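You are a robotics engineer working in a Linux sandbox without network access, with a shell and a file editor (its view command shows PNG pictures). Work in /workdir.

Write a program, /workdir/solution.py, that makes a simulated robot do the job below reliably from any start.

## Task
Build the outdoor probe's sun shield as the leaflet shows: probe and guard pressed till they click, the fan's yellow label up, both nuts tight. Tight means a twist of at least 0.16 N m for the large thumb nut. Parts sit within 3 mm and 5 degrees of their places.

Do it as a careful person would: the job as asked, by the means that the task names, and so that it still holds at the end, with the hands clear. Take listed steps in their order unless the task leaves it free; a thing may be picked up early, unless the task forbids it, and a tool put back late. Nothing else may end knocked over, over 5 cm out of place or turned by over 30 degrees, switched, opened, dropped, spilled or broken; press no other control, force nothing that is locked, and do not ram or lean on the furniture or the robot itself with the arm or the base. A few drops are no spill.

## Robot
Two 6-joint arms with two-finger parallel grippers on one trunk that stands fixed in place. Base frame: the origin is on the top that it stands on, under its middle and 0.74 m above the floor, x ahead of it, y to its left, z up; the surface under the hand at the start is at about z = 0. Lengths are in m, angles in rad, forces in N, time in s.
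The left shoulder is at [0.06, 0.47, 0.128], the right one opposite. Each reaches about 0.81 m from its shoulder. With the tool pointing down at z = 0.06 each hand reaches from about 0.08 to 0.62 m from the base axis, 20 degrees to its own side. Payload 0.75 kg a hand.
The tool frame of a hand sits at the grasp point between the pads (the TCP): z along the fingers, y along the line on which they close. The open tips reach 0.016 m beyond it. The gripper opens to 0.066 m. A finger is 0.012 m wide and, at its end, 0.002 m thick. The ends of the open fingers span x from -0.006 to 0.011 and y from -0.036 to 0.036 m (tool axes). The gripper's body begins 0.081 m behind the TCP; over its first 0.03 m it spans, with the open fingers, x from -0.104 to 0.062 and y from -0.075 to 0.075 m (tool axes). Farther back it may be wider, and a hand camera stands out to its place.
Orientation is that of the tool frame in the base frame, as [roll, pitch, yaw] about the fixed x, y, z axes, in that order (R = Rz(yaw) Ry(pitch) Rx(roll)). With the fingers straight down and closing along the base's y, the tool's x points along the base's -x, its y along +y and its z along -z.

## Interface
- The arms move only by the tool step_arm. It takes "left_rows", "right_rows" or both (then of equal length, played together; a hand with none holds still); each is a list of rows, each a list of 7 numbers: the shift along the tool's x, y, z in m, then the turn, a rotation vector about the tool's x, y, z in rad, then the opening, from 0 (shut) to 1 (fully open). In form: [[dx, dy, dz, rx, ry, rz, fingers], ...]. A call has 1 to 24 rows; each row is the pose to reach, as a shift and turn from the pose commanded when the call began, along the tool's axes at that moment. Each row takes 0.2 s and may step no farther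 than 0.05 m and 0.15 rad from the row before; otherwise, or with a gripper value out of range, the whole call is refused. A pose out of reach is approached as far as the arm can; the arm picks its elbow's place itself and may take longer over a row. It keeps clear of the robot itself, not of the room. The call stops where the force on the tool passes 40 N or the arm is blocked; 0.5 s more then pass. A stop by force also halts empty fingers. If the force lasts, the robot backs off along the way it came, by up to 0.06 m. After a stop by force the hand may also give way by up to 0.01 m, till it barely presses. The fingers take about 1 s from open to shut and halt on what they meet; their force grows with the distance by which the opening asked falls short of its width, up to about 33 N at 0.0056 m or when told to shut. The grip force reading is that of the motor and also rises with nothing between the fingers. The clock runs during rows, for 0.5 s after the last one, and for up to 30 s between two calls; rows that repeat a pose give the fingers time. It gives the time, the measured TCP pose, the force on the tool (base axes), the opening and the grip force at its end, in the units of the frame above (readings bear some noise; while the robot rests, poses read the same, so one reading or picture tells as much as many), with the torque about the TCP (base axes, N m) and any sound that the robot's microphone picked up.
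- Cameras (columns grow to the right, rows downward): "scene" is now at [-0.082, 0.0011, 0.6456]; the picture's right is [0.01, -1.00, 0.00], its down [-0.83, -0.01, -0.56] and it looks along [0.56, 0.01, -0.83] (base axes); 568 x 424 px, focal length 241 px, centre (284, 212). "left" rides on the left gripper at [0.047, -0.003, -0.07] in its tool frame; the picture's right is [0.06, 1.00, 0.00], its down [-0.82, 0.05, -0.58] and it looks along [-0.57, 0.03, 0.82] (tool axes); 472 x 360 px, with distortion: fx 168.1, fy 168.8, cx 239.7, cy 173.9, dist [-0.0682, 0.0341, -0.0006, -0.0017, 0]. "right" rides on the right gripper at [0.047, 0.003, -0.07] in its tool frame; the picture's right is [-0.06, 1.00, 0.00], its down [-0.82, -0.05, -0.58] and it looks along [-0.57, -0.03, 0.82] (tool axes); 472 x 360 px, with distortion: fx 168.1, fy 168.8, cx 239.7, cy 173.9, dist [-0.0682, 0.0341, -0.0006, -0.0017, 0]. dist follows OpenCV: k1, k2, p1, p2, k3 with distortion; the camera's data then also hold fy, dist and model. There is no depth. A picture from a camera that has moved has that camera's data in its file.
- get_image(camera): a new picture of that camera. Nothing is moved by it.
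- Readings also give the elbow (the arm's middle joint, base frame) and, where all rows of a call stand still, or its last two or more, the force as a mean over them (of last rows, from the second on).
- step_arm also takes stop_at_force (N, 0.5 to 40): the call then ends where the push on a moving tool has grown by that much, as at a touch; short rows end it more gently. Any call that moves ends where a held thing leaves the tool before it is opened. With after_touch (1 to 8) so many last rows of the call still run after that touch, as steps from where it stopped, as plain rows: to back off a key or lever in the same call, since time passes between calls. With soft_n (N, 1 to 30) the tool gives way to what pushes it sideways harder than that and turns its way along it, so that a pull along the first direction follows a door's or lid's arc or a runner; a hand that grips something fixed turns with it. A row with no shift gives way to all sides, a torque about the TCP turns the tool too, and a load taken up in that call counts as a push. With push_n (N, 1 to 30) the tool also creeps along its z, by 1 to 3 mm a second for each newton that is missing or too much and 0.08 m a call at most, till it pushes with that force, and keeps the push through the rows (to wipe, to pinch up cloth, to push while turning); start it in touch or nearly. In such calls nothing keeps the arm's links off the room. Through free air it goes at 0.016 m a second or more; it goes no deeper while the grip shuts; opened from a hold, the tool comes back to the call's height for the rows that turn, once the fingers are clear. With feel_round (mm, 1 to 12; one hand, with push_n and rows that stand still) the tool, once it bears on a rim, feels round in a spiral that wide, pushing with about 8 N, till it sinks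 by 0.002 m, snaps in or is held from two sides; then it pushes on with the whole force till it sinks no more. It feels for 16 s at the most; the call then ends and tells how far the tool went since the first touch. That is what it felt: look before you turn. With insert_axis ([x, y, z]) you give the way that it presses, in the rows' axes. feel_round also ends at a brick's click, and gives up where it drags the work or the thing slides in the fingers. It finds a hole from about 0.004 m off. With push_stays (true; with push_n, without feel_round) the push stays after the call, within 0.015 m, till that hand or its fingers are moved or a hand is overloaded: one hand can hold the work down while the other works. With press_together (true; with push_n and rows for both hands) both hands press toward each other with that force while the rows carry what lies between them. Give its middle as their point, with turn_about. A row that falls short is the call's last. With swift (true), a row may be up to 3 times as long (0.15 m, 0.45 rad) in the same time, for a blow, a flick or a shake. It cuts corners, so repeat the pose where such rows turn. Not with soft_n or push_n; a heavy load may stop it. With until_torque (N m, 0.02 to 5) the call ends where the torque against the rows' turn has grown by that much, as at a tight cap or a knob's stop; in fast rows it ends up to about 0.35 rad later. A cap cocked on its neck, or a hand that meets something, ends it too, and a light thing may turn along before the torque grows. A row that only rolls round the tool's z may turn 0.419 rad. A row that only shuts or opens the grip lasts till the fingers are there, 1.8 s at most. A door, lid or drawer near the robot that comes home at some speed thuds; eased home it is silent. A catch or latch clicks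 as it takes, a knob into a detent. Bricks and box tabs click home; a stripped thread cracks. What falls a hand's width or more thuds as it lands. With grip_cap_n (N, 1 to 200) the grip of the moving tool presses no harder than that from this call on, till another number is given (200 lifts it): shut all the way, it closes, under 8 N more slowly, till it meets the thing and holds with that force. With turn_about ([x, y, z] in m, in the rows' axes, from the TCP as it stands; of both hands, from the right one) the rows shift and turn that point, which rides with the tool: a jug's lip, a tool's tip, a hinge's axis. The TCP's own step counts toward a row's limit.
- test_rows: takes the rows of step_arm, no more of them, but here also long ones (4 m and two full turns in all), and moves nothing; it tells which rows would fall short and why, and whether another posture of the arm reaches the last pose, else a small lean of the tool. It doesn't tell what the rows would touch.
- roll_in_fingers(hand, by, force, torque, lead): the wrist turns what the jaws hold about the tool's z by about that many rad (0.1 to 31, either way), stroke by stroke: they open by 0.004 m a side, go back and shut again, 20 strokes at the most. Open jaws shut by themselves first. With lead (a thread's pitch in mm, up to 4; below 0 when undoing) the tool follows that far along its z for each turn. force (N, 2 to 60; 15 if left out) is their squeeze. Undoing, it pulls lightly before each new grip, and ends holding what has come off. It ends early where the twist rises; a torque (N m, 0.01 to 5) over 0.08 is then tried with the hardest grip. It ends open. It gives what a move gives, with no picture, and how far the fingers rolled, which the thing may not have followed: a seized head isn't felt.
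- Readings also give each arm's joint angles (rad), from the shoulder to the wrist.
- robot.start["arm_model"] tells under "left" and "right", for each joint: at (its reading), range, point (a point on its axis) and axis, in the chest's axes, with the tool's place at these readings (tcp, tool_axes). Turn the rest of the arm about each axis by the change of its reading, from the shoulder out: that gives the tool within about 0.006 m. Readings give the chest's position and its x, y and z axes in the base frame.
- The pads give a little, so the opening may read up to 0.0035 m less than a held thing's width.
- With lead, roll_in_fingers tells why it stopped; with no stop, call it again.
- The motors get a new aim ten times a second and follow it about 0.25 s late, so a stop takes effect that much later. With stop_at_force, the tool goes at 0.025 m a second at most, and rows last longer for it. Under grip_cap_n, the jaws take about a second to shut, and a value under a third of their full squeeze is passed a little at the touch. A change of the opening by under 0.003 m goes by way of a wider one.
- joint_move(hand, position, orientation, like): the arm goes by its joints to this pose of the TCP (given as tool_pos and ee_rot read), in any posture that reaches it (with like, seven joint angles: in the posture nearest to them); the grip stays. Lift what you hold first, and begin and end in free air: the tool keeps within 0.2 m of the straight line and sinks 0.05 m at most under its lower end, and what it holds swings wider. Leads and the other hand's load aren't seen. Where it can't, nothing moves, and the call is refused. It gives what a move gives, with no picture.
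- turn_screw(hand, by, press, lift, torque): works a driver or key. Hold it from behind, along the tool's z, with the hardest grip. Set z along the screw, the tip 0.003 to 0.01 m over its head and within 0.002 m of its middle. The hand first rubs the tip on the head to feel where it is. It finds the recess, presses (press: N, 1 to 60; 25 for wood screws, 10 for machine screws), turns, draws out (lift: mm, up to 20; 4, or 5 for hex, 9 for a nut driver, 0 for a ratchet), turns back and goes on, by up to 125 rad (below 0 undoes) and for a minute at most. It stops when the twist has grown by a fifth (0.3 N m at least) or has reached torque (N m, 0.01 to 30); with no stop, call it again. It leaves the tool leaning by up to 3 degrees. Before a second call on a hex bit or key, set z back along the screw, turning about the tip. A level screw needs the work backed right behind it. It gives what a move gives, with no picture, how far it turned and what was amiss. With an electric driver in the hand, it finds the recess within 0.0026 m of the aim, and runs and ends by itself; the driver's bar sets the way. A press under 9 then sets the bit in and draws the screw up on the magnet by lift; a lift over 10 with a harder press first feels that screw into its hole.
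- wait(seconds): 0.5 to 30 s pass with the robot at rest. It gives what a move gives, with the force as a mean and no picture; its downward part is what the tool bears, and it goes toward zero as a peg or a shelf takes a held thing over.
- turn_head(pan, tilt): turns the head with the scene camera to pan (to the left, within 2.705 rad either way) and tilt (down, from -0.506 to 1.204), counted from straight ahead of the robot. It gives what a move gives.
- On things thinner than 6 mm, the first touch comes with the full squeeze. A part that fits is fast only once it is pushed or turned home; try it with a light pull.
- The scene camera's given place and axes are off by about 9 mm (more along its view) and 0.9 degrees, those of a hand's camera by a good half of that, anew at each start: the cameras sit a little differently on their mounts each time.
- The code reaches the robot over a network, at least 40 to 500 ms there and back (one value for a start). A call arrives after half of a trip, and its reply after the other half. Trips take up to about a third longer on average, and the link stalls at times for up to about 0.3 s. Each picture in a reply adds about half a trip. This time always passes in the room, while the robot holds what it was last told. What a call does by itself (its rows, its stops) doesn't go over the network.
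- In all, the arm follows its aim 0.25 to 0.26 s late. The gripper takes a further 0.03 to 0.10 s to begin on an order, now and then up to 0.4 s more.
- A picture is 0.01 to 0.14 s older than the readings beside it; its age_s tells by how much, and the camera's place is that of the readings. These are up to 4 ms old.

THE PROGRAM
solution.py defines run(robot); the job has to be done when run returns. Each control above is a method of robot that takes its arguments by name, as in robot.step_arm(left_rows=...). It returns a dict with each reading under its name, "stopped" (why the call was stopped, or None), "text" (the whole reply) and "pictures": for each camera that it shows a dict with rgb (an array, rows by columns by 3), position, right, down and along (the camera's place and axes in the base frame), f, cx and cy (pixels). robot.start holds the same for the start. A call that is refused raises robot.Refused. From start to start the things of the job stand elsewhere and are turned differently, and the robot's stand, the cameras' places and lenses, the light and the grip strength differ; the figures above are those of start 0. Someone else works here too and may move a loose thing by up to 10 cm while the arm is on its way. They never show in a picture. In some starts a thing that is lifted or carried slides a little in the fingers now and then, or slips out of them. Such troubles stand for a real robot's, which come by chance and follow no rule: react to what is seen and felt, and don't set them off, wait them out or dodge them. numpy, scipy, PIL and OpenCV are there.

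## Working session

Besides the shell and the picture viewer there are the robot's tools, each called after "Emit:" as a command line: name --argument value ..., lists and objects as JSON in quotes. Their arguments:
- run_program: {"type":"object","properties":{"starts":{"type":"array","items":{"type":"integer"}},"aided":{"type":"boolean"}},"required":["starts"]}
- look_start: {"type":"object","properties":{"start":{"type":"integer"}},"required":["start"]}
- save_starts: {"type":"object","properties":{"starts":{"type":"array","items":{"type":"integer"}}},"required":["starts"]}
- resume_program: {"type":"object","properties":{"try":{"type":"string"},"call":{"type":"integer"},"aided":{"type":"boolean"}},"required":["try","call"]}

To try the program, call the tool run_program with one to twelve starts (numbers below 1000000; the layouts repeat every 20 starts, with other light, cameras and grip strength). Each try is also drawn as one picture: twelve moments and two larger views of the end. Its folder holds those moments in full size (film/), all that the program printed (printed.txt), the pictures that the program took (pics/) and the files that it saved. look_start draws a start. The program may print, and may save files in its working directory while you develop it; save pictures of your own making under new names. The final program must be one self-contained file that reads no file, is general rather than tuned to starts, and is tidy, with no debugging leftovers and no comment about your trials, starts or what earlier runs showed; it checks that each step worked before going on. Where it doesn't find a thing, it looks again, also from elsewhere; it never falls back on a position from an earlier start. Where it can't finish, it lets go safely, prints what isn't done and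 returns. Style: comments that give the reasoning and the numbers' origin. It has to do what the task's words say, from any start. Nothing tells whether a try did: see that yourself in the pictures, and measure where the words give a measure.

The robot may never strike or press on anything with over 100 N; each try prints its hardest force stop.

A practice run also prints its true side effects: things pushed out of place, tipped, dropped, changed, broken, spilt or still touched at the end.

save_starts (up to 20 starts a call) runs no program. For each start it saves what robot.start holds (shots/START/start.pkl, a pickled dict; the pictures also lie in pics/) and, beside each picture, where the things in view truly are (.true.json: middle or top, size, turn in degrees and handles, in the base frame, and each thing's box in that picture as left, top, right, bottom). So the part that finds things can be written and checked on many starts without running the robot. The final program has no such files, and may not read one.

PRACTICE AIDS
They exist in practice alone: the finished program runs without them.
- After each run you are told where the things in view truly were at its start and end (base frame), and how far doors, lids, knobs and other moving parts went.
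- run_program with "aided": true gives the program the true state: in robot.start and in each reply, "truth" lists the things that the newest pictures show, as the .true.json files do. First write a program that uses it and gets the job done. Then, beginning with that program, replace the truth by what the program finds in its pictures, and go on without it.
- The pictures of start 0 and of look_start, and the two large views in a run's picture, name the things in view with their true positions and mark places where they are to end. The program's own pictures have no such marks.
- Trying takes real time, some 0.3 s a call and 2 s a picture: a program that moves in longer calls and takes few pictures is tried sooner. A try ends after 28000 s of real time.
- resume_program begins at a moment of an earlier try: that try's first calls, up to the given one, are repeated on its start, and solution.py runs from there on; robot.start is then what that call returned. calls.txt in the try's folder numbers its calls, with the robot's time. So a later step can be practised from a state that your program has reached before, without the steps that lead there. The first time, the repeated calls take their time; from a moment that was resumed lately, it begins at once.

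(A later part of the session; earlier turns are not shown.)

```bash
cd /workdir; cat src/60_finding.py src/65_survey.py
```

```text
# ----------------------------------------------------------------------------
# Finding things in pictures
# ----------------------------------------------------------------------------

FIXED = 1e-4  # the spread of what is known
CELL = 2 * MM
TABLE = grid(np.arange(-15, 370) * CELL, np.arange(-280, 280) * CELL, [0]).reshape(385, 560, 3)  # all that is in reach


def tints(rgb):
    """Green over red and green over blue, as logarithms, so whatever the brightness.

    They are about (-0.2, 0.3) on the wood, (0.3, 0.2) on the boards, (0, 0) on white and grey
    things and (-0.3, 0.9) on brass, bronze and the fan's label.
    """
    logs = np.log(rgb + 8)
    return logs[..., 1] - logs[..., 0], logs[..., 1] - logs[..., 2]


def is_black(rgb):
    return rgb.max(-1) < 70


def is_golden(rgb):
    return tints(rgb)[1] > 0.55


def is_silvery(rgb):
    return (rgb[..., 2] > 90) & (abs(rgb[..., 0] - rgb[..., 2]) < 0.25 * rgb[..., 1]) & (tints(rgb)[0] < 0.15)


# A small part's telling colour, and where on the part to look for it.
COLOURS = {SHORT: (is_black, hoop(4 * MM, 10 * MM)), PROBE: (is_black, hoop(3.5 * MM, 14 * MM)),
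           GUARD: (is_golden, hoop(3 * MM, 14 * MM)), NUT: (is_golden, hoop(8 * MM, 12 * MM)),
           FAN: (is_black, hoop(19 * MM, 10 * MM)), LONG: (is_silvery, hoop(4.8 * MM, 38 * MM)),
           **{kind: (is_silvery, hoop(48 * MM, 13 * MM)) for kind in PLATES}}
LIKE_ENOUGH = 0.48  # by outline and colour together, real parts score 0.55 to 0.9


def nearest_views(views, point, count=4):
    seeing = [view for view in views if apply(inverse(view.place()), point)[2] > 0.04 and view.shows(view.project(point), 12)]
    return sorted(seeing, key=lambda view: length(view.place()[:3, 3] - point))[:count]


def search(views, shape, places, half=0.0, step=MM):
    """How well an outline shows (0 to 1) at the best pose in a square round any of these, and that pose.

    Near views count most, and the coarser the step the less exactly the edges need to lie.
    """
    shifts, cameras = grid(span(half, step), span(half, step), [0]), [inverse(view.place()) for view in views]
    scores, weights = np.zeros((len(places), len(shifts))), np.full((len(places), 1), 1e-9)
    for k, place in enumerate(places):
        for view, camera in zip(views, cameras):
            eye = inverse(camera @ place)[:3, 3]
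            gap = max(1.2, 0.7 * step * view.focal[0] / length(eye))
            scores[k] += edge_score(view, camera @ place, shape(eye), shifts @ camera[:3, :3].T, gap) / length(eye) ** 2
            weights[k] += 1 / length(eye) ** 2
    which, where = np.unravel_index(np.argmax(scores / weights), scores.shape)
    return (scores / weights).max(), shifted(places[which], shifts[where])


def settle(views, shape, guesses, spread, reaches=(3, 2, 1.5, 1.5)):
    """Fit a thing from each of these poses; gives the best share of its outline and that pose."""
    bodies = [Body(guess, spread) for guess in guesses]
    shares = [fit([sight(view, shape, body) for view in views], [body.change], reaches) for body in bodies]
    return max(shares), bodies[np.argmax(shares)].pose


def turned(place, period, step):
    """This pose turned about its own z, in steps through one period."""
    return [place @ upright(0, 0, 0, yaw) for yaw in np.arange(0, (period or step) - 1e-6, step)]


def find_discs(scene, shape, count, apart_from=()):
    """The places where a large round outline shows best in the picture of the whole table."""
    found = [search([scene], shape, [pose(middle)], 0.04, 2.5 * MM) for middle in TABLE[35::40, 20::40].reshape(-1, 3)]
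    places = list(apart_from)
    for _, place in sorted(found, key=lambda option: -option[0]):
        if all(apart(place, other)[0] > 0.09 for other in places):
            places.append(place)
    return places[len(apart_from):][:count]


def find_boards(scene):
    green = tints(sample(scene.rgb, scene.project(TABLE + UP * BOARD_FLOOR)))[0] > 0.15
    boards = []
    for contour in cv2.findContours(green.astype(np.uint8), cv2.RETR_EXTERNAL, cv2.CHAIN_APPROX_SIMPLE)[0]:
        middle, sides, angle = cv2.minAreaRect(TABLE[contour[:, 0, 1], contour[:, 0, 0], :2].astype(np.float32))
        if np.allclose(sides, 2 * BOARD_HALF, rtol=0.12):
            boards.append(upright(*middle, 0, angle * DEG))
    return boards


def find_open_table(scene):
    """The cells of the wood and the boards, with all that they enclose; the rest is furniture."""
    plan = sample(scene.rgb, scene.project(TABLE))
    green, yellow = tints(plan)
    plain = ((green > 0.15) | (yellow - green > 0.3)) & ~is_black(plan) | (length(TABLE) < 0.085)  # the trunk is known
    plain = cv2.medianBlur(plain.astype(np.uint8), 7)
    labels, _ = ndimage.label(cv2.morphologyEx(plain, cv2.MORPH_OPEN, np.ones((5, 5))))
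    return ndimage.binary_fill_holes(labels == np.argmax(np.bincount(labels[labels > 0])))


def furniture_round(open_table):
    """Points on the furniture that borders the open table.

    Straight ahead stands the leaflet, 0.27 m high and leaning back by 1 in 4. Nothing else is
    higher than the basket, whose wall flares by 2 cm up to its rim at 0.086 m.
    """
    outside = cv2.morphologyEx((~open_table).astype(np.uint8), cv2.MORPH_OPEN, np.ones((9, 9))) > 0
    ahead = outside & (TABLE[..., 0] > 0.4) & (TABLE[..., 0] < 0.66) & (abs(TABLE[..., 1] - 0.1) < 0.35)
    away = ndimage.distance_transform_edt(~(outside & ~ahead)) * CELL
    edge = TABLE[ahead & ~ndimage.binary_erosion(ahead)][::4]
    return np.vstack([edge + (height / 4, 0, height) for height in np.arange(0, 0.28, 0.015)]
                     + [TABLE[abs(away - height / 4.3) < CELL / 2][::3] + UP * height for height in np.linspace(0.011, 0.086, 6)]
                     + [TABLE[::8, ::8][away[::8, ::8] < 0.015] + UP * 0.086])


def oddness(view, pixels):
    """How much the picture differs there from what surrounds it."""
    plain = cv2.medianBlur(view.rgb.astype(np.uint8), 31).astype(np.float32)
    odd = np.tanh(length(np.log((view.rgb + 10) / (plain + 10))))
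    return cv2.GaussianBlur(np.sqrt(sample(odd, pixels)), (0, 0), 2)


def holeness(view, pixels):
    """How much it looks like a dark hole in a bright ring: a long spacer's sides mirror the table."""
    ring = (abs(length(grid(span(3, 1), span(3, 1))) - 4.8 * MM / CELL) < 0.5).reshape(7, 7).astype(np.uint8)
    blue = sample(view.rgb[..., 2].copy(), pixels)
    return np.clip((cv2.erode(blue, ring) - blue) / 60, 0, 1)


def find_spots(views, allowed, measure, height, least, count):
    """The allowed cells where a measure, taken at this height and averaged over the views, peaks."""
    total, weights = 0.0, 1e-9
    for view in views:
        seen = apply(inverse(view.place()), TABLE + UP * height).astype(np.float32)
        pixels = view.pixels(seen)
        weight = view.shows(pixels) * (seen[..., 2] > 0.04) / (seen ** 2).sum(-1)
        total, weights = total + weight * measure(view, pixels), weights + weight
    plan = total / weights
    peaks = (plan == ndimage.maximum_filter(plan, 9)) & (plan > least) & allowed
    return TABLE[peaks][np.argsort(-plan[peaks])[:count]]


def guess_at(views, kind, places, half):
    """How much what lies near one of these poses looks like a part of this kind, and its pose if so."""
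    score, place = search(views, kind.shape, places, half, max(1.2 * MM, min(kind.radius / 10, half)))
    has_colour, patch = COLOURS[kind]
    shares = [has_colour(sample(view.rgb, view.project(apply(place, patch)))).mean() for view in views]
    return score + 0.3 * np.average(shares, weights=[apart(view.place(), place)[0] ** -2 for view in views]), place


def best_matches(views, places, kinds):
    """Give each of these kinds to the place that looks most like it."""
    guesses = []
    for place in places:
        for kind in set(kinds):
            near = nearest_views(views, apply(place, UP * kind.height), 3)
            if near:
                guesses.append((*guess_at(near, kind, turned(place, kind.period, 15 * DEG), max(5 * MM, 0.6 * kind.radius)),
                                kind))
    parts, missing = [], list(kinds)
    for score, place, kind in sorted(guesses, key=lambda guess: -guess[0]):
        if score > LIKE_ENOUGH and kind in missing and all(part.gap_to(place[:3, 3]) > kind.radius / 2 for part in parts):
            parts.append(Part(kind, place))
            missing.remove(kind)
    return parts


def find_small_parts(views, room, allowed, kinds):
    """The best matches for these kinds, and the spots where something else stands out."""
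    odd = find_spots(views, allowed, oddness, 12 * MM, 0.55, 45)
    parts = best_matches(views, map(room.on_ground, odd), [kind for kind in kinds if kind is not LONG])
    views = [view.without(part.hull() for part in parts) for view in views]  # their holes would pass for a long spacer's
    holes = find_spots(views, allowed, holeness, LONG.height + BOARD_FLOOR / 2, 0.2, 8)
    parts += best_matches(views, map(room.on_ground, holes), [kind for kind in kinds if kind is LONG])
    return parts, [spot for spot in odd if all(part.gap_to(spot) > 0.01 for part in parts)]


def name_plates(views, places, kinds):
    """The rings show a wide bore; of the other two, the roof has the lighter middle."""
    def wide_bore(place):
        return search(nearest_views(views, place[:3, 3]), lambda eye: circle(25 * MM, 14 * MM, 30, DULLER), [place])[0]

    def lightness(place):
        return np.mean([sample(view.rgb, view.project(apply(place, hoop(8 * MM, 14 * MM))))[:, 2]
                        for view in nearest_views(views, place[:3, 3])])

    rings = kinds.count(RING)
    places = sorted(places, key=wide_bore, reverse=True)
    places[rings:] = sorted(places[rings:], key=lightness)
    return [Part(kind, search(nearest_views(views, place[:3, 3]), kind.shape, turned(place, np.pi, 3 * DEG))[1])
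            for kind, place in zip(sorted(kinds, key=PLATES.index), places)]


def ways_to_lie(kind, ground):
    """For each tilt at which such a part can have come to rest on this place, its poses."""
    step = 30 * DEG if kind in PLATES else 12 * DEG
    return [[turn @ kind.resting(tilt) for turn in turned(ground, 2 * np.pi if np.sin(tilt) > 0.1 else kind.period, step)]
            for tilt in kind.tilts]


def match_fallen(views, kind, choices, half):
    """Scores and poses for a part that may have about any pose in these lists.

    Each of the best guesses is fitted as it lies, and also free to lean on something; the first
    is far more common, as is standing upright.
    """
    guesses, matches = [], []
    for places in choices:
        near = nearest_views(views, Part(kind, places[0]).middle)
        if len(near) > 1:
            guesses.append((*guess_at(near, kind, places, half), near))
    for _, guess, near in sorted(guesses, key=lambda guess: -guess[0])[:10]:
        for odds, (rise, tilt) in ((0.0, (FIXED, FIXED)), (-0.04, (4 * MM, 0.2))):
            place = settle(near, kind.shape, [guess], [5 * MM, 5 * MM, rise, tilt, tilt, 0.15],
                           (8, 6, 4, 3, 2, 1.5) if kind in PLATES else (3, 2.5, 2, 1.5))[1]
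            score, place = guess_at(near, kind, turned(place, kind.period * (kind in PLATES), 3 * DEG), 0.0)
            matches.append((score + odds - 0.02 * Part(kind, place).tipped, place))
    return matches


# ----------------------------------------------------------------------------
# Looking round: what is where, and how the arms' readings err
# ----------------------------------------------------------------------------

# Where the hands look from (fingertips' x and y, heading, lean): above the rods' height, so that
# between them they see the whole table within reach, nearly every place from two sides or more.
LOOKOUTS = {"left": [(0.27, 0.29, 80, 10), (0.37, 0.40, 5, 12), (0.31, 0.27, -60, 15), (0.46, 0.16, -15, 20),
                     (0.44, 0.02, -80, 20), (0.29, 0.04, -50, 20), (0.20, 0.06, -110, 15), (0.22, 0.19, -175, 12)],
            "right": [(0.30, -0.22, -75, 10), (0.37, -0.29, 10, 12), (0.50, -0.29, -5, 25), (0.56, -0.22, 25, 30),
                      (0.42, -0.10, 35, 22), (0.31, -0.13, 75, 20), (0.19, -0.14, 120, 15), (0.23, -0.26, 175, 12)]}
OVER_RODS = ROD_TOP + 0.03


class Surveyor:
    def __init__(self, robot):
        self.robot = robot
        self.arms = self.left, self.right = Arm(robot, "left"), Arm(robot, "right")
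        self.room = Room()
        self.head = None  # the scene camera's pose
        self.open_table = None  # the cells on which parts can lie
        self.rounds = 0

    def park(self, arm):
        """Straight ahead of its own shoulder, an arm is out of the other's way and out of sight."""
        rest = pose(SHOULDER[arm.side] + (0.28, 0, 0.11), hand_rotation(0))
        if apart(arm.goal, rest)[0] > 0.04:
            self.room.travel(arm, rest)

    def go(self, arm, goal):
        self.park(self.right if arm is self.left else self.left)
        self.room.travel(arm, goal)

    def look_from_head(self):
        for arm in self.arms:
            self.park(arm)
        if self.head is None:
            self.robot.turn_head(pan=0.0, tilt=1.1)  # the whole table is then in the picture
        picture = self.robot.get_image(camera="scene")["pictures"]["scene"]
        if self.head is None:
            axes = np.c_[picture["right"], picture["down"], picture["along"]]
            self.head = Body(pose(picture["position"], rot_exp(rot_log(axes))), [0.012] * 3 + [0.9 * DEG] * 3)
        return View(picture, lambda: self.head.pose, [self.head.change])

    def look_round(self, height):
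        """The scene camera's view and both hands' views; each round looks turned a little aside."""
        scene, views, aside = self.look_from_head(), [], (0.0, 0.15, -0.4, 0.4)[self.rounds % 4]
        self.rounds += 1
        for arm in (self.right, self.left):
            own = []
            for x, y, heading, lean in LOOKOUTS[arm.side]:
                arm.fingers = WIDEST
                self.go(arm, arm.raised(pinching((x, y, ROD_TOP), heading * DEG + aside, lean * DEG), height))
                own.append(arm.look())
                if len(own) == 6 and self.open_table is None:  # here the fingers stand against the light room
                    arm.grip(0.02, rest=2)
                    arm.measure_mount([own[-1], arm.look()])
            for view in own:
                arm.hide_fingers(view)
            views += own
        return scene, views

    def calibrate(self, scene, views, landmarks):
        """Learn the cameras' and arms' errors from (shape, rough pose) pairs; gives their true poses.

        The scene camera puts things up to 3 cm off and a wrist may be 7 degrees off, which makes
        some 25 pixels in the near views. These come first, the farther ones once all is close.
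        """
        def sightings(within):
            return [sight(view, shape, body) for (shape, _), body in zip(landmarks, bodies) for view in views + [scene]
                    if view is scene or apart(view.place(), body.pose)[0] < within]

        bodies = [Body(place, [0.03, 0.03, 1e-5, 1e-5, 1e-5, 0.05 if shape is board_shape else FIXED])
                  for shape, place in landmarks]
        unknowns = [body.change for body in bodies] + [self.head.change] + [arm.errors for arm in self.arms]
        fit(sightings(0.45), unknowns, (28, 24, 20, 16, 12, 8, 5))
        fit(sightings(0.6), unknowns, (8, 6, 4, 3))
        unknowns += [arm.mount.change for arm in self.arms] + [view.unknowns[-1] for view in views]
        share = fit(sightings(0.6) + self.left.of_fingers + self.right.of_fingers, unknowns, (3, 2, 1.5))
        for arm in self.arms:
            arm.goal = arm.pose_at(arm.wanted)
        if share < 0.6:
            raise Setback("the pictures do not agree with each other")
        return [levelled(body.pose, body.guess[2, 3]) for body in bodies]

    def make_out(self, scene, views, kinds):
        """Fill the room with the boards, the foot, the furniture and the loose parts of these kinds."""
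        room, plate_kinds = self.room, [kind for kind in kinds if kind in PLATES]
        room.boards = find_boards(scene)
        foot = find_discs(scene, foot_rim, 1)
        plates = [room.on_ground(place[:3, 3]) for place in find_discs(scene, plate_rim, len(plate_kinds), foot)]
        foot, *places = self.calibrate(scene, views, [(foot_rim, foot[0])] + [(plate_rim, place) for place in plates]
                                       + [(board_shape, board) for board in room.boards])
        plates, room.boards = places[:len(plates)], places[len(plates):]
        self.turn_stack(views, foot)
        room.loose = name_plates(views + [scene], plates, plate_kinds)

        plain = find_open_table(scene)
        room.furniture = furniture_round(plain)
        off_robot = (length(TABLE) > 0.056) & ((TABLE[..., 0] > 0.23) | (abs(TABLE[..., 1]) < 0.37))  # its bases are black
        self.open_table = ndimage.binary_erosion(plain, iterations=3) & off_robot
        uncovered = np.all([length((TABLE - thing.position)[..., :2]) > FOOT_RADIUS for thing in room.loose + [room.stack]], 0)
        small, room.clutter = find_small_parts(views, room, self.open_table & uncovered,
                                               [kind for kind in kinds if kind not in PLATES])
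        room.loose += small
        missing = list(kinds)
        for part in room.loose:
            missing.remove(part.kind)
        for kind in missing:
            room.lose(Part(kind, room.stack.pose))

    def turn_stack(self, views, place):
        """Put the stack there, turned as its rods show; they keep their numbers."""
        stack = self.room.stack
        turns = turned(upright(*place[:2, 3], 0, yaw_of(stack.pose) - np.pi / 2), np.pi, 2 * DEG)
        stack.pose = search(nearest_views(views, place[:3, 3] + UP * 0.06), stack.shape, turns)[1]

    def measure_stack(self, view):
        """Gives whether the stack shows within a centimetre of where it was."""
        stack = self.room.stack
        turns = [stack.pose @ upright(0, 0, 0, yaw) for yaw in span(12 * DEG, 2 * DEG)]
        share, place = settle([view], stack.shape, [stack.pose, search([view], stack.shape, turns, 0.01)[1]],
                              [2 * MM, 2 * MM, 0.1 * MM, FIXED, FIXED, 0.04], (5, 3, 2, 1.5))
        if share > 0.4:
            stack.pose = levelled(place, 0.0)
        return share > 0.4

    def look_at_stack(self, aside=0.0, height=OVER_RODS):
        """From above the rods' tops and square to their line, both stand clear between the fingers."""
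        arm, stack = self.left, self.room.stack
        bearing = arm.bearing(stack.position)
        heading = bearing + wrap(yaw_of(stack.pose) + np.pi / 2 - bearing, np.pi) + aside
        arm.fingers = WIDEST
        self.go(arm, arm.raised(pinching(stack.position + rot_z(heading) @ (-0.015, 0, 0), heading, 12 * DEG), height))
        view = arm.look()
        stack.measured = self.measure_stack(view)
        return view

    def look_again(self):
        """See what is still where it was, and seek the rest all over the table."""
        room = self.room
        scene, views = self.look_round(OVER_RODS + 0.02)  # a part may be perched on a rod
        self.take_stock(scene, views)
        views += [self.look_at_stack(aside, OVER_RODS + 0.02) for aside in (0.6, -0.6, 0.0)]
        for part in list(room.lost):
            self.seek(part, views, scene)
        room.disturbed = False

    def take_stock(self, scene, views):
        room, stack, flat = self.room, self.room.stack, [0.02, 0.02, FIXED, FIXED, FIXED, 0.05]
        fits = [settle(nearest_views(views, place[:3, 3], 6), stack.rims, [place], flat, (8, 5, 3, 2))
                for place in [stack.pose] + find_discs(scene, stack.rims, 1)]
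        self.turn_stack(views, fits[int(fits[1][0] > fits[0][0] + 0.15)][1])
        room.boards = [levelled(settle(views + [scene], board_shape, [board], flat, (8, 5, 3, 2))[1], 0.0)
                       for board in room.boards]
        for part in room.loose:
            near = nearest_views([view.without([stack.body()]) for view in views], part.middle, 3)
            if near and guess_at(near, part.kind, [part.pose], 2.4 * MM)[0] < LIKE_ENOUGH:
                room.lose(part)

    def seek(self, part, views, scene=None):
        """Look for a lost part, lying any way round: near where it last was, or with a scene everywhere."""
        room, stack, kind, before = self.room, self.room.stack, part.kind, part.middle
        half = 0.066 if kind in PLATES else max(5 * MM, 0.6 * kind.radius, 0.25 * kind.height)
        matches = []
        if scene or part.gap_to(stack.position) < FOOT_RADIUS:
            tops = [pose(stack.position + spot) for spot in grid(span(0.055, 2 * half), span(0.055, 2 * half), [stack.top])
                    if length(spot[:2]) < FOOT_RADIUS]
            matches += match_fallen(views, kind, stack.perches(kind), 1.2 * MM)
            matches += match_fallen(views, kind, [way for top in tops for way in ways_to_lie(kind, top)], half)
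        known = [stack.body()] + [other.hull() for other in room.loose if (other.kind in PLATES) == (kind in PLATES)]
        views = [view.without(known) for view in views]
        if kind in PLATES:
            spots = list(part.middle + grid(span(0.132 * bool(scene), 0.132), span(0.132 * bool(scene), 0.132), [0]))
            spots += [place[:3, 3] for place in find_discs(scene.without(known), plate_rim, 2)] if scene else []
        else:
            allowed = self.open_table & (part.gap_to(TABLE) < (1.0 if scene else 0.11))
            spots = list(find_spots(views, allowed, oddness, 10 * MM, 0.45, 60))
            spots += list(find_spots(views, allowed, holeness, LONG.height + BOARD_FLOOR / 2, 0.2, 8 * (kind is LONG)))
        matches += match_fallen(views, kind, [way for spot in spots for way in ways_to_lie(kind, room.on_ground(spot))], half)

        taken = [stack.pose @ other.pose for other in stack.fitted if other.kind.radius == kind.radius]
        found = [(score, Part(kind, place)) for score, place in matches
                 if score > LIKE_ENOUGH and all(apart(place, other)[0] > 8 * MM for other in taken)]
        if found:
            part.pose = max(found, key=lambda match: match[0] - 0.1 * sum(length((spot - match[1].middle)[:2]) < 0.01
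                                                                        for spot in room.clutter))[1].pose
            if length(part.middle - before) > 0.02:
                part.failed, part.examined = [], False
            room.lost.remove(part)
            room.loose.append(part)
        return bool(found)
```

```bash
cd /workdir; cat src/40_arm.py src/85_nuts.py src/90_run.py
```

```text
# ----------------------------------------------------------------------------
# An arm: its errors, its moves and its camera
# ----------------------------------------------------------------------------

MOUNT = {"left": twist((0.0473, -0.0028, -0.0700, -0.4898, -0.4617, 1.4594)),
         "right": twist((0.0472, 0.0028, -0.0699, -0.4691, -0.4980, 1.5745))}
WIDEST = 66 * MM
STIFFNESS = np.array([150, 265, 200, 80, 90, 10])  # N m per rad, from the joints' lag under load
# Stepping single joints to and fro shows where they rest: so far past their aim by the arm's
# weight, and so far short of it by friction (rad).
SAG, SLACK = np.array([0, 0.016, 0.008, 0, 0, 0]), np.array([0.0015, 0.0095, 0.0035, 0, 0, 0])
ROW_SHIFT, ROW_TURN, CALL_ROWS = 0.04, 0.14, 24  # just inside what step_arm accepts
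PINCH = np.array([3.8, 0.0, 14.0]) * MM  # in the tool's axes, between the very tips: they touch first


def between(a, b, share):
    """The pose that lies this share of the way from a to b."""
    turn = rot_exp(share * rot_log(b[:3, :3] @ a[:3, :3].T))
    return pose(a[:3, 3] + share * (b[:3, 3] - a[:3, 3]), turn @ a[:3, :3])


def apart(a, b):
    """The distance and the angle between two poses."""
    return length(a[:3, 3] - b[:3, 3]), length(rot_log(a[:3, :3].T @ b[:3, :3]))


def pinching(point, heading, lean, pinch=PINCH):
    """The tool's pose that has the fingertips round this point."""
    turn = hand_rotation(heading, lean)
    return pose(point - turn @ pinch, turn)


def finger_boxes(opening):
    """The fingers as boxes (low and high corner, tool axes); they thicken from the tips up."""
    boxes, half, levels = [], opening / 2 / MM, (16, 12, 8, 2, -5, -13, -22, -34, -81)
    for high, low in zip(levels, levels[1:]):
        back, front, thick = (np.interp(low, (-50, -18, 16), size)
                              for size in ((-27, -13.5, -1.3), (27, 15.5, 8.7), (25, 16.7, 2)))
        inner = half + 0.1 * (16 - high)
        boxes += [((back, inner, low), (front, half + thick, high)), ((back, -half - thick, low), (front, -inner, high))]
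    return np.array(boxes) * MM


# The rest of the hand: wrist, rail, camera, and the bracket opposite the camera.
BODY_BOXES = np.array([((-31, -40, -200), (31, 40, -81)), ((-18, -75, -108), (18, 75, -81)),
                       ((25, -10, -97), (62, 10, -76)), ((-60, -13, -140), (-30, 13, -90)),
                       ((-108, -22, -145), (-60, 22, -100))]) * MM


class Arm:
    """Takes and gives true poses of the tool; what the motors read and are told stays inside."""

    def __init__(self, robot, side):
        self.robot, self.side = robot, side
        # The joints' zeros (the wrist's by some degrees) and the shoulder's pose are not known.
        self.errors = Unknown([0.015, 0.01, 0.012, 0.05, 0.035, 0.06] + [6 * MM] * 3 + [0.006] * 3)
        self.mount = Body(MOUNT[side], [6 * MM] * 3 + [0.01] * 3)
        self.of_fingers = []  # the sightings that the mount is measured by
        self.fingers = WIDEST
        self.load = self.width = self.hold = None  # the part in the hand, its width there and its pose in the tool's axes
        self.heard = ""
        self.note(robot.start)
        self.aim_at_reading()

    def note(self, reply):
        self.reply = reply
        turn = Rotation.from_euler("xyz", reply[self.side + "_ee_rot"]).as_matrix()
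        self.joints = backward(pose(reply[self.side + "_tool_pos"] - SHOULDER[self.side], turn))
        self.opening = reply[self.side + "_opening"]
        self.force = np.array(reply.get(self.side + "_mean force", reply[self.side + "_ft_force"]))
        self.heard += reply["text"]

    def aim_at_reading(self):
        """At the start and after a stop the robot aims at about where it is."""
        self.told, self.wanted, self.drive = self.joints, self.joints, np.zeros(6)
        self.goal, self.trim = self.pose, np.zeros(3)
        self.adrift = True

    def anchor(self):
        """Rows count from the robot's last aim; where that is not known, give it one outright."""
        self.aim_at_reading()
        aim = forward(self.told - SAG)
        try:
            self.note(self.robot.joint_move(hand=self.side, position=(aim[:3, 3] + SHOULDER[self.side]).tolist(),
                                            orientation=Rotation.from_matrix(aim[:3, :3]).as_euler("xyz").tolist(),
                                            like=list(self.reply[self.side + "_joint angles"])))
        except self.robot.Refused:
            return
        self.told, self.adrift = self.told - SAG, False

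    @property
    def base(self):
        return shifted(twist(self.errors.value[6:]), SHOULDER[self.side])

    def pose_at(self, joints):
        return self.base @ forward(joints + self.errors.value[:6])

    @property
    def pose(self):
        return self.pose_at(self.joints)

    def joints_for(self, T):
        return backward(inverse(self.base) @ T) - self.errors.value[:6]

    def bearing(self, point):
        """The direction in which a point lies from the shoulder."""
        return np.arctan2(*(point[:2] - SHOULDER[self.side][:2])[::-1])

    def spare_reach(self, T):
        return FULL_STRETCH - length(wrist_of(inverse(self.base) @ T))

    def forearm(self, T):
        """Points along the forearm's middle when the tool has this pose."""
        waist, shoulder = self.joints_for(T)[:2]
        return np.linspace(wrist_of(T), apply(self.base, rot_z(waist) @ rot_y(shoulder) @ UPPER_ARM), 12)

    def reaches(self, T, spare):
        joints = self.joints_for(T)
        return self.spare_reach(T) > spare and np.all((joints > JOINT_MIN) & (joints < JOINT_MAX))

    def raised(self, T, height=0.0):
        """This pose with the fingertips at least so high, drawn in, out or round as far as the arm needs."""
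        outward = rot_z(self.bearing(wrist_of(T))) @ (3 * MM, 0, 0)
        for _ in range(150):
            joints, missing = self.joints_for(T), height - apply(T, PINCH)[2]
            if self.spare_reach(T) <= 6 * MM or joints[1] <= JOINT_MIN[1]:
                T = shifted(T, outward if joints[1] <= JOINT_MIN[1] else -outward)
            elif not self.reaches(T, 6 * MM):
                T = self.pose_at(np.clip(joints, JOINT_MIN + 0.01, JOINT_MAX - 0.01))
            elif missing > 0.1 * MM:
                T = shifted(T, UP * min(missing, 0.03))
            else:
                break
        return T

    def line(self, start, goal, step):
        """Poses along a straight line, at most `step` apart."""
        far, turn = apart(start, goal)
        count = int(np.ceil(max(far / step, turn / ROW_TURN) - 1e-3))
        return [between(start, goal, (k + 1) / count) for k in range(count)]

    def sweep(self, start, goal):
        """Poses that take each joint evenly to the goal, so that none meets its limit."""
        start, end = self.joints_for(start), self.joints_for(goal)
        poses = [forward(q) for q in np.linspace(start, end, 9)]
        rows = 8 * max(np.max(np.divide(apart(a, b), (ROW_SHIFT, ROW_TURN))) for a, b in zip(poses, poses[1:]))
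        shares = np.cumsum([0.3, 0.7] + [1.0] * int(rows - 0.6) + [0.6, 0.25])  # eased at both ends
        return [self.pose_at(start + (end - start) * share) for share in shares / shares[-1]]

    def send(self, aims, rest=1, **options):
        """Give the motors these aims, then rest for some rows. Gives whether nothing stopped the arm."""
        aims = [forward(q) for q in [self.told] + aims]
        aims = [T for a, b in zip(aims, aims[1:]) for T in self.line(a, b, 1.2 * ROW_SHIFT) or [b]] + aims[-1:] * rest
        for first in range(0, len(aims), CALL_ROWS):
            steps = [inverse(forward(self.told)) @ T for T in aims[first:first + CALL_ROWS]]
            rows = [np.r_[T[:3, 3], rot_log(T[:3, :3]), self.fingers / WIDEST].tolist() for T in steps]
            self.note(self.robot.step_arm(**{self.side + "_rows": rows}, **options))
            if self.reply["stopped"] or "out of reach" in self.reply["text"]:
                self.aim_at_reading()
                return False
            self.told = backward(aims[first + len(steps) - 1])
        return True

    def play(self, poses, **options):
        """Go through these poses; each joint's aim leads by its slack, the way that it is going."""
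        aims = []
        for self.goal in poses:
            wanted = self.joints_for(shifted(self.goal, self.trim))
            self.drive = np.clip(self.drive + (wanted - self.wanted) / 0.001, -1, 1)
            self.wanted = wanted
            aims.append(wanted - SAG + SLACK * self.drive)
        return self.send(aims, **options)

    def slide(self, goal, step=0.02, **options):
        return self.play(self.line(self.goal, goal, step) or [goal], **options)

    def rise(self, by, step=0.01):
        return self.slide(shifted(self.goal, UP * by), step)

    def grip(self, opening, **options):
        self.fingers = min(opening, WIDEST)
        self.send([], **options)

    def roll(self, angle, step=0.4, **options):
        """Roll the wrist alone to this reading; such rows may be three times as long as others."""
        turns = np.linspace(0, angle - self.told[5], 1 + int(np.ceil(abs(angle - self.told[5]) / step)))[1:]
        rows = [[0, 0, 0, 0, 0, float(turn), self.fingers / WIDEST] for turn in turns]
        self.note(self.robot.step_arm(**{self.side + "_rows": rows}, **options))
        if self.reply["stopped"]:
            self.aim_at_reading()
            return False
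        self.told, self.wanted = np.r_[self.told[:5], angle], np.r_[self.wanted[:5], angle]
        self.goal = self.goal @ upright(0, 0, 0, turns[-1])
        return True

    def miss(self, goal, point=PINCH):
        """By how much a point that rides with the tool is off from where `goal` would have it."""
        return apply(self.pose, point) - apply(goal, point)

    def sink_to(self, goal, point=PINCH, within=0.8 * MM, steer=0.7):
        """Come straight down on the goal. Gives whether the hand got there.

        Friction leaves the tool off its aim by an amount that stays much the same while it sinks,
        so ever shorter steps, each making up for the last one's error, end within half a millimetre.
        """
        stalled = 0.0
        for _ in range(9):
            height = self.miss(goal, point)[2]
            if height < within:
                return True
            # Sinking freely the force reads 1 to 4 N, and friction alone may stall the arm for some millimetres.
            if self.force[2] > 7 or stalled > (4 if self.force[2] > 4.5 else 8) * MM:
                break
            short = 0.35 * height if height > 5 * MM else 0.0
            if not self.slide(shifted(goal, UP * short), max(height / 4, 1.5 * MM)):
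                break
            gained = height - self.miss(goal, point)[2]
            stalled = stalled + height - short if gained < 0.25 * (height - short) else 0.0
            self.trim -= self.miss(self.goal, point) * ((0, 0, 1) if stalled else (steer, steer, 1))
        return False

    def press(self, newtons, point=PINCH):
        """Bear straight down from where the hand is; with 0 newtons, just let the joints go slack.

        An aim straight below would push as hard outward as down, so each joint is wound up by
        its own share of the force.
        """
        height = apply(self.pose, point)[2]
        levers = np.array([apply(self.pose_at(self.joints + 1e-5 * axis), point)[2] - height for axis in np.eye(6)]) / 1e-5
        self.send(list(np.linspace(self.told, self.joints - SAG - newtons * levers / STIFFNESS
                                   - SLACK * np.sign(newtons * levers.round(2)), 4)[1:]))
        self.wanted, self.goal, self.trim = self.joints, self.pose, np.zeros(3)

    def wiggle(self, point):
        """Bear down lightly and stir, so that a caught part finds its way.

        Waist and wrist have the least friction. They draw a star 2 mm round the point, whose strokes
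        all pass near its middle, while the hand rolls by 2 degrees either way.
        """
        self.press(3, point)
        self.send([self.told + (0.0055 * np.sin(angle), 0, 0, 0, -0.01 * np.cos(angle), 0.045 * np.sin(angle / 2))
                   for angle in np.repeat(np.arange(11) * 150 * DEG, 2)] + [self.told])
        self.wanted, self.goal = self.joints, self.pose

    def look(self):
        """A picture from the hand's camera, placed by the present reading."""
        return self.view_of(self.robot.get_image(camera=self.side)["pictures"][self.side])

    def view_of(self, picture):
        joints, rounding = self.joints, Unknown([0.15 * MM] * 3 + [0.001] * 3)
        view = View(picture, lambda: self.pose_at(joints) @ twist(rounding.value) @ self.mount.pose,
                    [self.errors, self.mount.change, rounding])
        view.opening = self.opening
        self.hide_fingers(view)
        return view

    def hide_fingers(self, view):
        view.hidden[:] = False
        for box in finger_boxes(view.opening):
            view.hide(apply(inverse(self.mount.pose), grid(*np.linspace(*box, 4).T)))

    def measure_mount(self, views):
        """The fingers, seen at two openings, show how the camera sits on the hand."""
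        self.of_fingers = [Sighting(view, lambda eye, view=view: fingers_shape(view.opening),
                                    lambda: inverse(self.mount.pose), [self.mount.change], masked=False) for view in views]
        fit(self.of_fingers, [self.mount.change], (16, 12, 8, 5, 3, 2, 1.5))


# ----------------------------------------------------------------------------
# Tightening the nuts
# ----------------------------------------------------------------------------

PITCH = 1 * MM  # a nut sinks by 6 mm in six turns
STROKE = 2.85  # the wrist rolls from minus this to plus this, just inside its range
# A nut is held near the axis that the wrist rolls about, yet away from the fingertips' back edge.
NUT_PINCH = np.array([1.3, 0.0, 14.0]) * MM
TIGHT = 0.28  # N m at the wrist: 0.16 are asked, and friction blurs the measure by up to 0.07


class Tightener(Builder):
    def at_nut(self, nut, work):
        """Put the open fingers round a nut, the wrist wound back; do this work, and take them away."""
        arm, stack, view = self.left, self.room.stack, self.look_at_stack()
        share, place = settle([view], nut_shape, [stack.pose @ nut.pose], [MM, MM, 0.5 * MM, FIXED, FIXED, FIXED])
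        if share < 0.5:
            if nut.position[2] > THREAD_START - 2 * PITCH:  # so high it may have come off
                stack.fitted.remove(nut)
                self.room.lose(Part(NUT, stack.pose @ nut.pose))
            self.look_again()
            raise Setback("a thumb nut is not seen on its rod")
        point = apply(place, 8.5 * MM * UP)  # high on the knurl, as the hand goes down with the nut
        for lean in np.arange(6) * DEG:  # straight from above, unless the arm is too short for that
            turn = hand_rotation(arm.bearing(point), lean) @ rot_z(-STROKE)
            goal = pose(point - turn @ NUT_PINCH, turn)
            if arm.spare_reach(goal) > 0.025:
                break
        arm.fingers = NUT.width + PLAY
        self.go(arm, arm.raised(shifted(goal, UP * 0.018)))
        done = (arm.sink_to(goal, NUT_PINCH) or length(arm.miss(goal, NUT_PINCH)) < 2 * MM) and work(nut)
        self.let_go(arm, NUT.width + PLAY, 0.025)
        return done

    def run_down(self, nut):
        """Spin the nut in long strokes; gives whether it has begun to turn harder.

        If it creeps off the middle of the fingers, it pulls the hand aside: then look again.
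        """
        arm, seat = self.left, self.room.stack.top
        for stroke in range(8):
            if stroke:
                arm.grip(NUT.width + PLAY, rest=2)
                arm.roll(-STROKE)
            arm.grip(0, rest=2)
            start = arm.joints[5]
            free = arm.roll(STROKE, until_torque=0.12)
            nut.pose[2, 3] = max(seat, nut.position[2] - PITCH * (arm.joints[5] - start) / (2 * np.pi))
            if not free:
                return True
            if length(arm.miss(arm.goal, NUT_PINCH)[:2]) > 3.5 * MM or arm.opening < NUT.width - 4 * MM:
                break
        return False

    def pull_tight(self, nut):
        """Turn the nut on in small steps; gives whether it came tight within a sixth of a turn.

        The torque reading wanders by 0.1 N m, so the twist is taken from how much more the wrist
        lags behind its aim than it does with open fingers. Bearing down keeps the foot from turning.
        """
        arm = self.left
        arm.roll(arm.told[5] + 0.15, 0.05)
        free_lag, last, twists = arm.told[5] - arm.joints[5], arm.told[5] + 1.0, [0.0]
        arm.grip(0)
        arm.press(6, NUT_PINCH)
        while np.mean(twists[-2:]) < TIGHT and arm.told[5] < last:
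            arm.roll(arm.told[5] + (0.1 if twists[-1] < 0.6 * TIGHT else 0.04), 0.05)
            twists.append(STIFFNESS[5] * (arm.told[5] - arm.joints[5] - free_lag))
        arm.press(0)
        return np.mean(twists[-2:]) >= TIGHT

    def tighten(self, nut):
        seat = self.room.stack.top
        down = nut.position[2] <= seat
        for _ in range(10):
            if (down or self.at_nut(nut, self.run_down)) and self.at_nut(nut, self.pull_tight):
                nut.pose[2, 3] = seat
                return
            down = False
        raise Setback("a thumb nut does not come tight")


# ----------------------------------------------------------------------------
# The job
# ----------------------------------------------------------------------------

# The leaflet's order: what goes on, and on which rod.
STEPS = ([(PROBE, 0), (GUARD, 0)] + 3 * [(RING, 0), (SHORT, 0), (SHORT, 1)]
         + [(DECK, 0), (FAN, 0), (LONG, 0), (LONG, 1), (ROOF, 0), (NUT, 0), (NUT, 1)])
ATTEMPTS = 10  # at any one step


class Job(Tightener):
    def __init__(self, robot):
        super().__init__(robot)
        self.tight = []  # the nuts, as often as each was pulled tight

    def nut_to_tighten(self):
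        """Each nut is tightened as it goes on; the second may draw the roof from under the first."""
        nuts = [part for part in self.room.stack.fitted if part.kind is NUT]
        return next(iter((nuts + nuts[:-1])[len(self.tight):]), None)

    def next_step(self):
        fitted, nut = self.room.stack.fitted, self.nut_to_tighten()
        if self.open_table is None:
            self.make_out(*self.look_round(OVER_RODS), [kind for kind, _ in STEPS])
        elif nut:
            self.tighten(nut)
            self.tight.append(nut)
        else:
            self.fit_part(*STEPS[len(fitted)])

    def clear_hands(self):
        for arm in self.arms:
            self.park(arm)

    def persist(self, action, attempts):
        """Gives whether the action worked in the end; after a setback it begins anew with empty hands."""
        for _ in range(attempts):
            try:
                self.free_hands()
                action()
                return True
            except (Setback, self.robot.Refused) as setback:
                print("Setback:", setback)
        return False

    def left_to_do(self):
        parts = [f"the {kind.name} is not on" for kind, _ in STEPS[len(self.room.stack.fitted):]]
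        return parts + ["the nuts are not both tight"] * (len(self.tight) < 3)


def run(robot):
    job = Job(robot)
    for _ in range(2 * len(STEPS)):
        if not (job.left_to_do() and job.persist(job.next_step, ATTEMPTS)):
            break
    job.persist(job.clear_hands, 4)
    print("Not done: " + ", ".join(job.left_to_do()) if job.left_to_do() else "The sun shield is built.")
```

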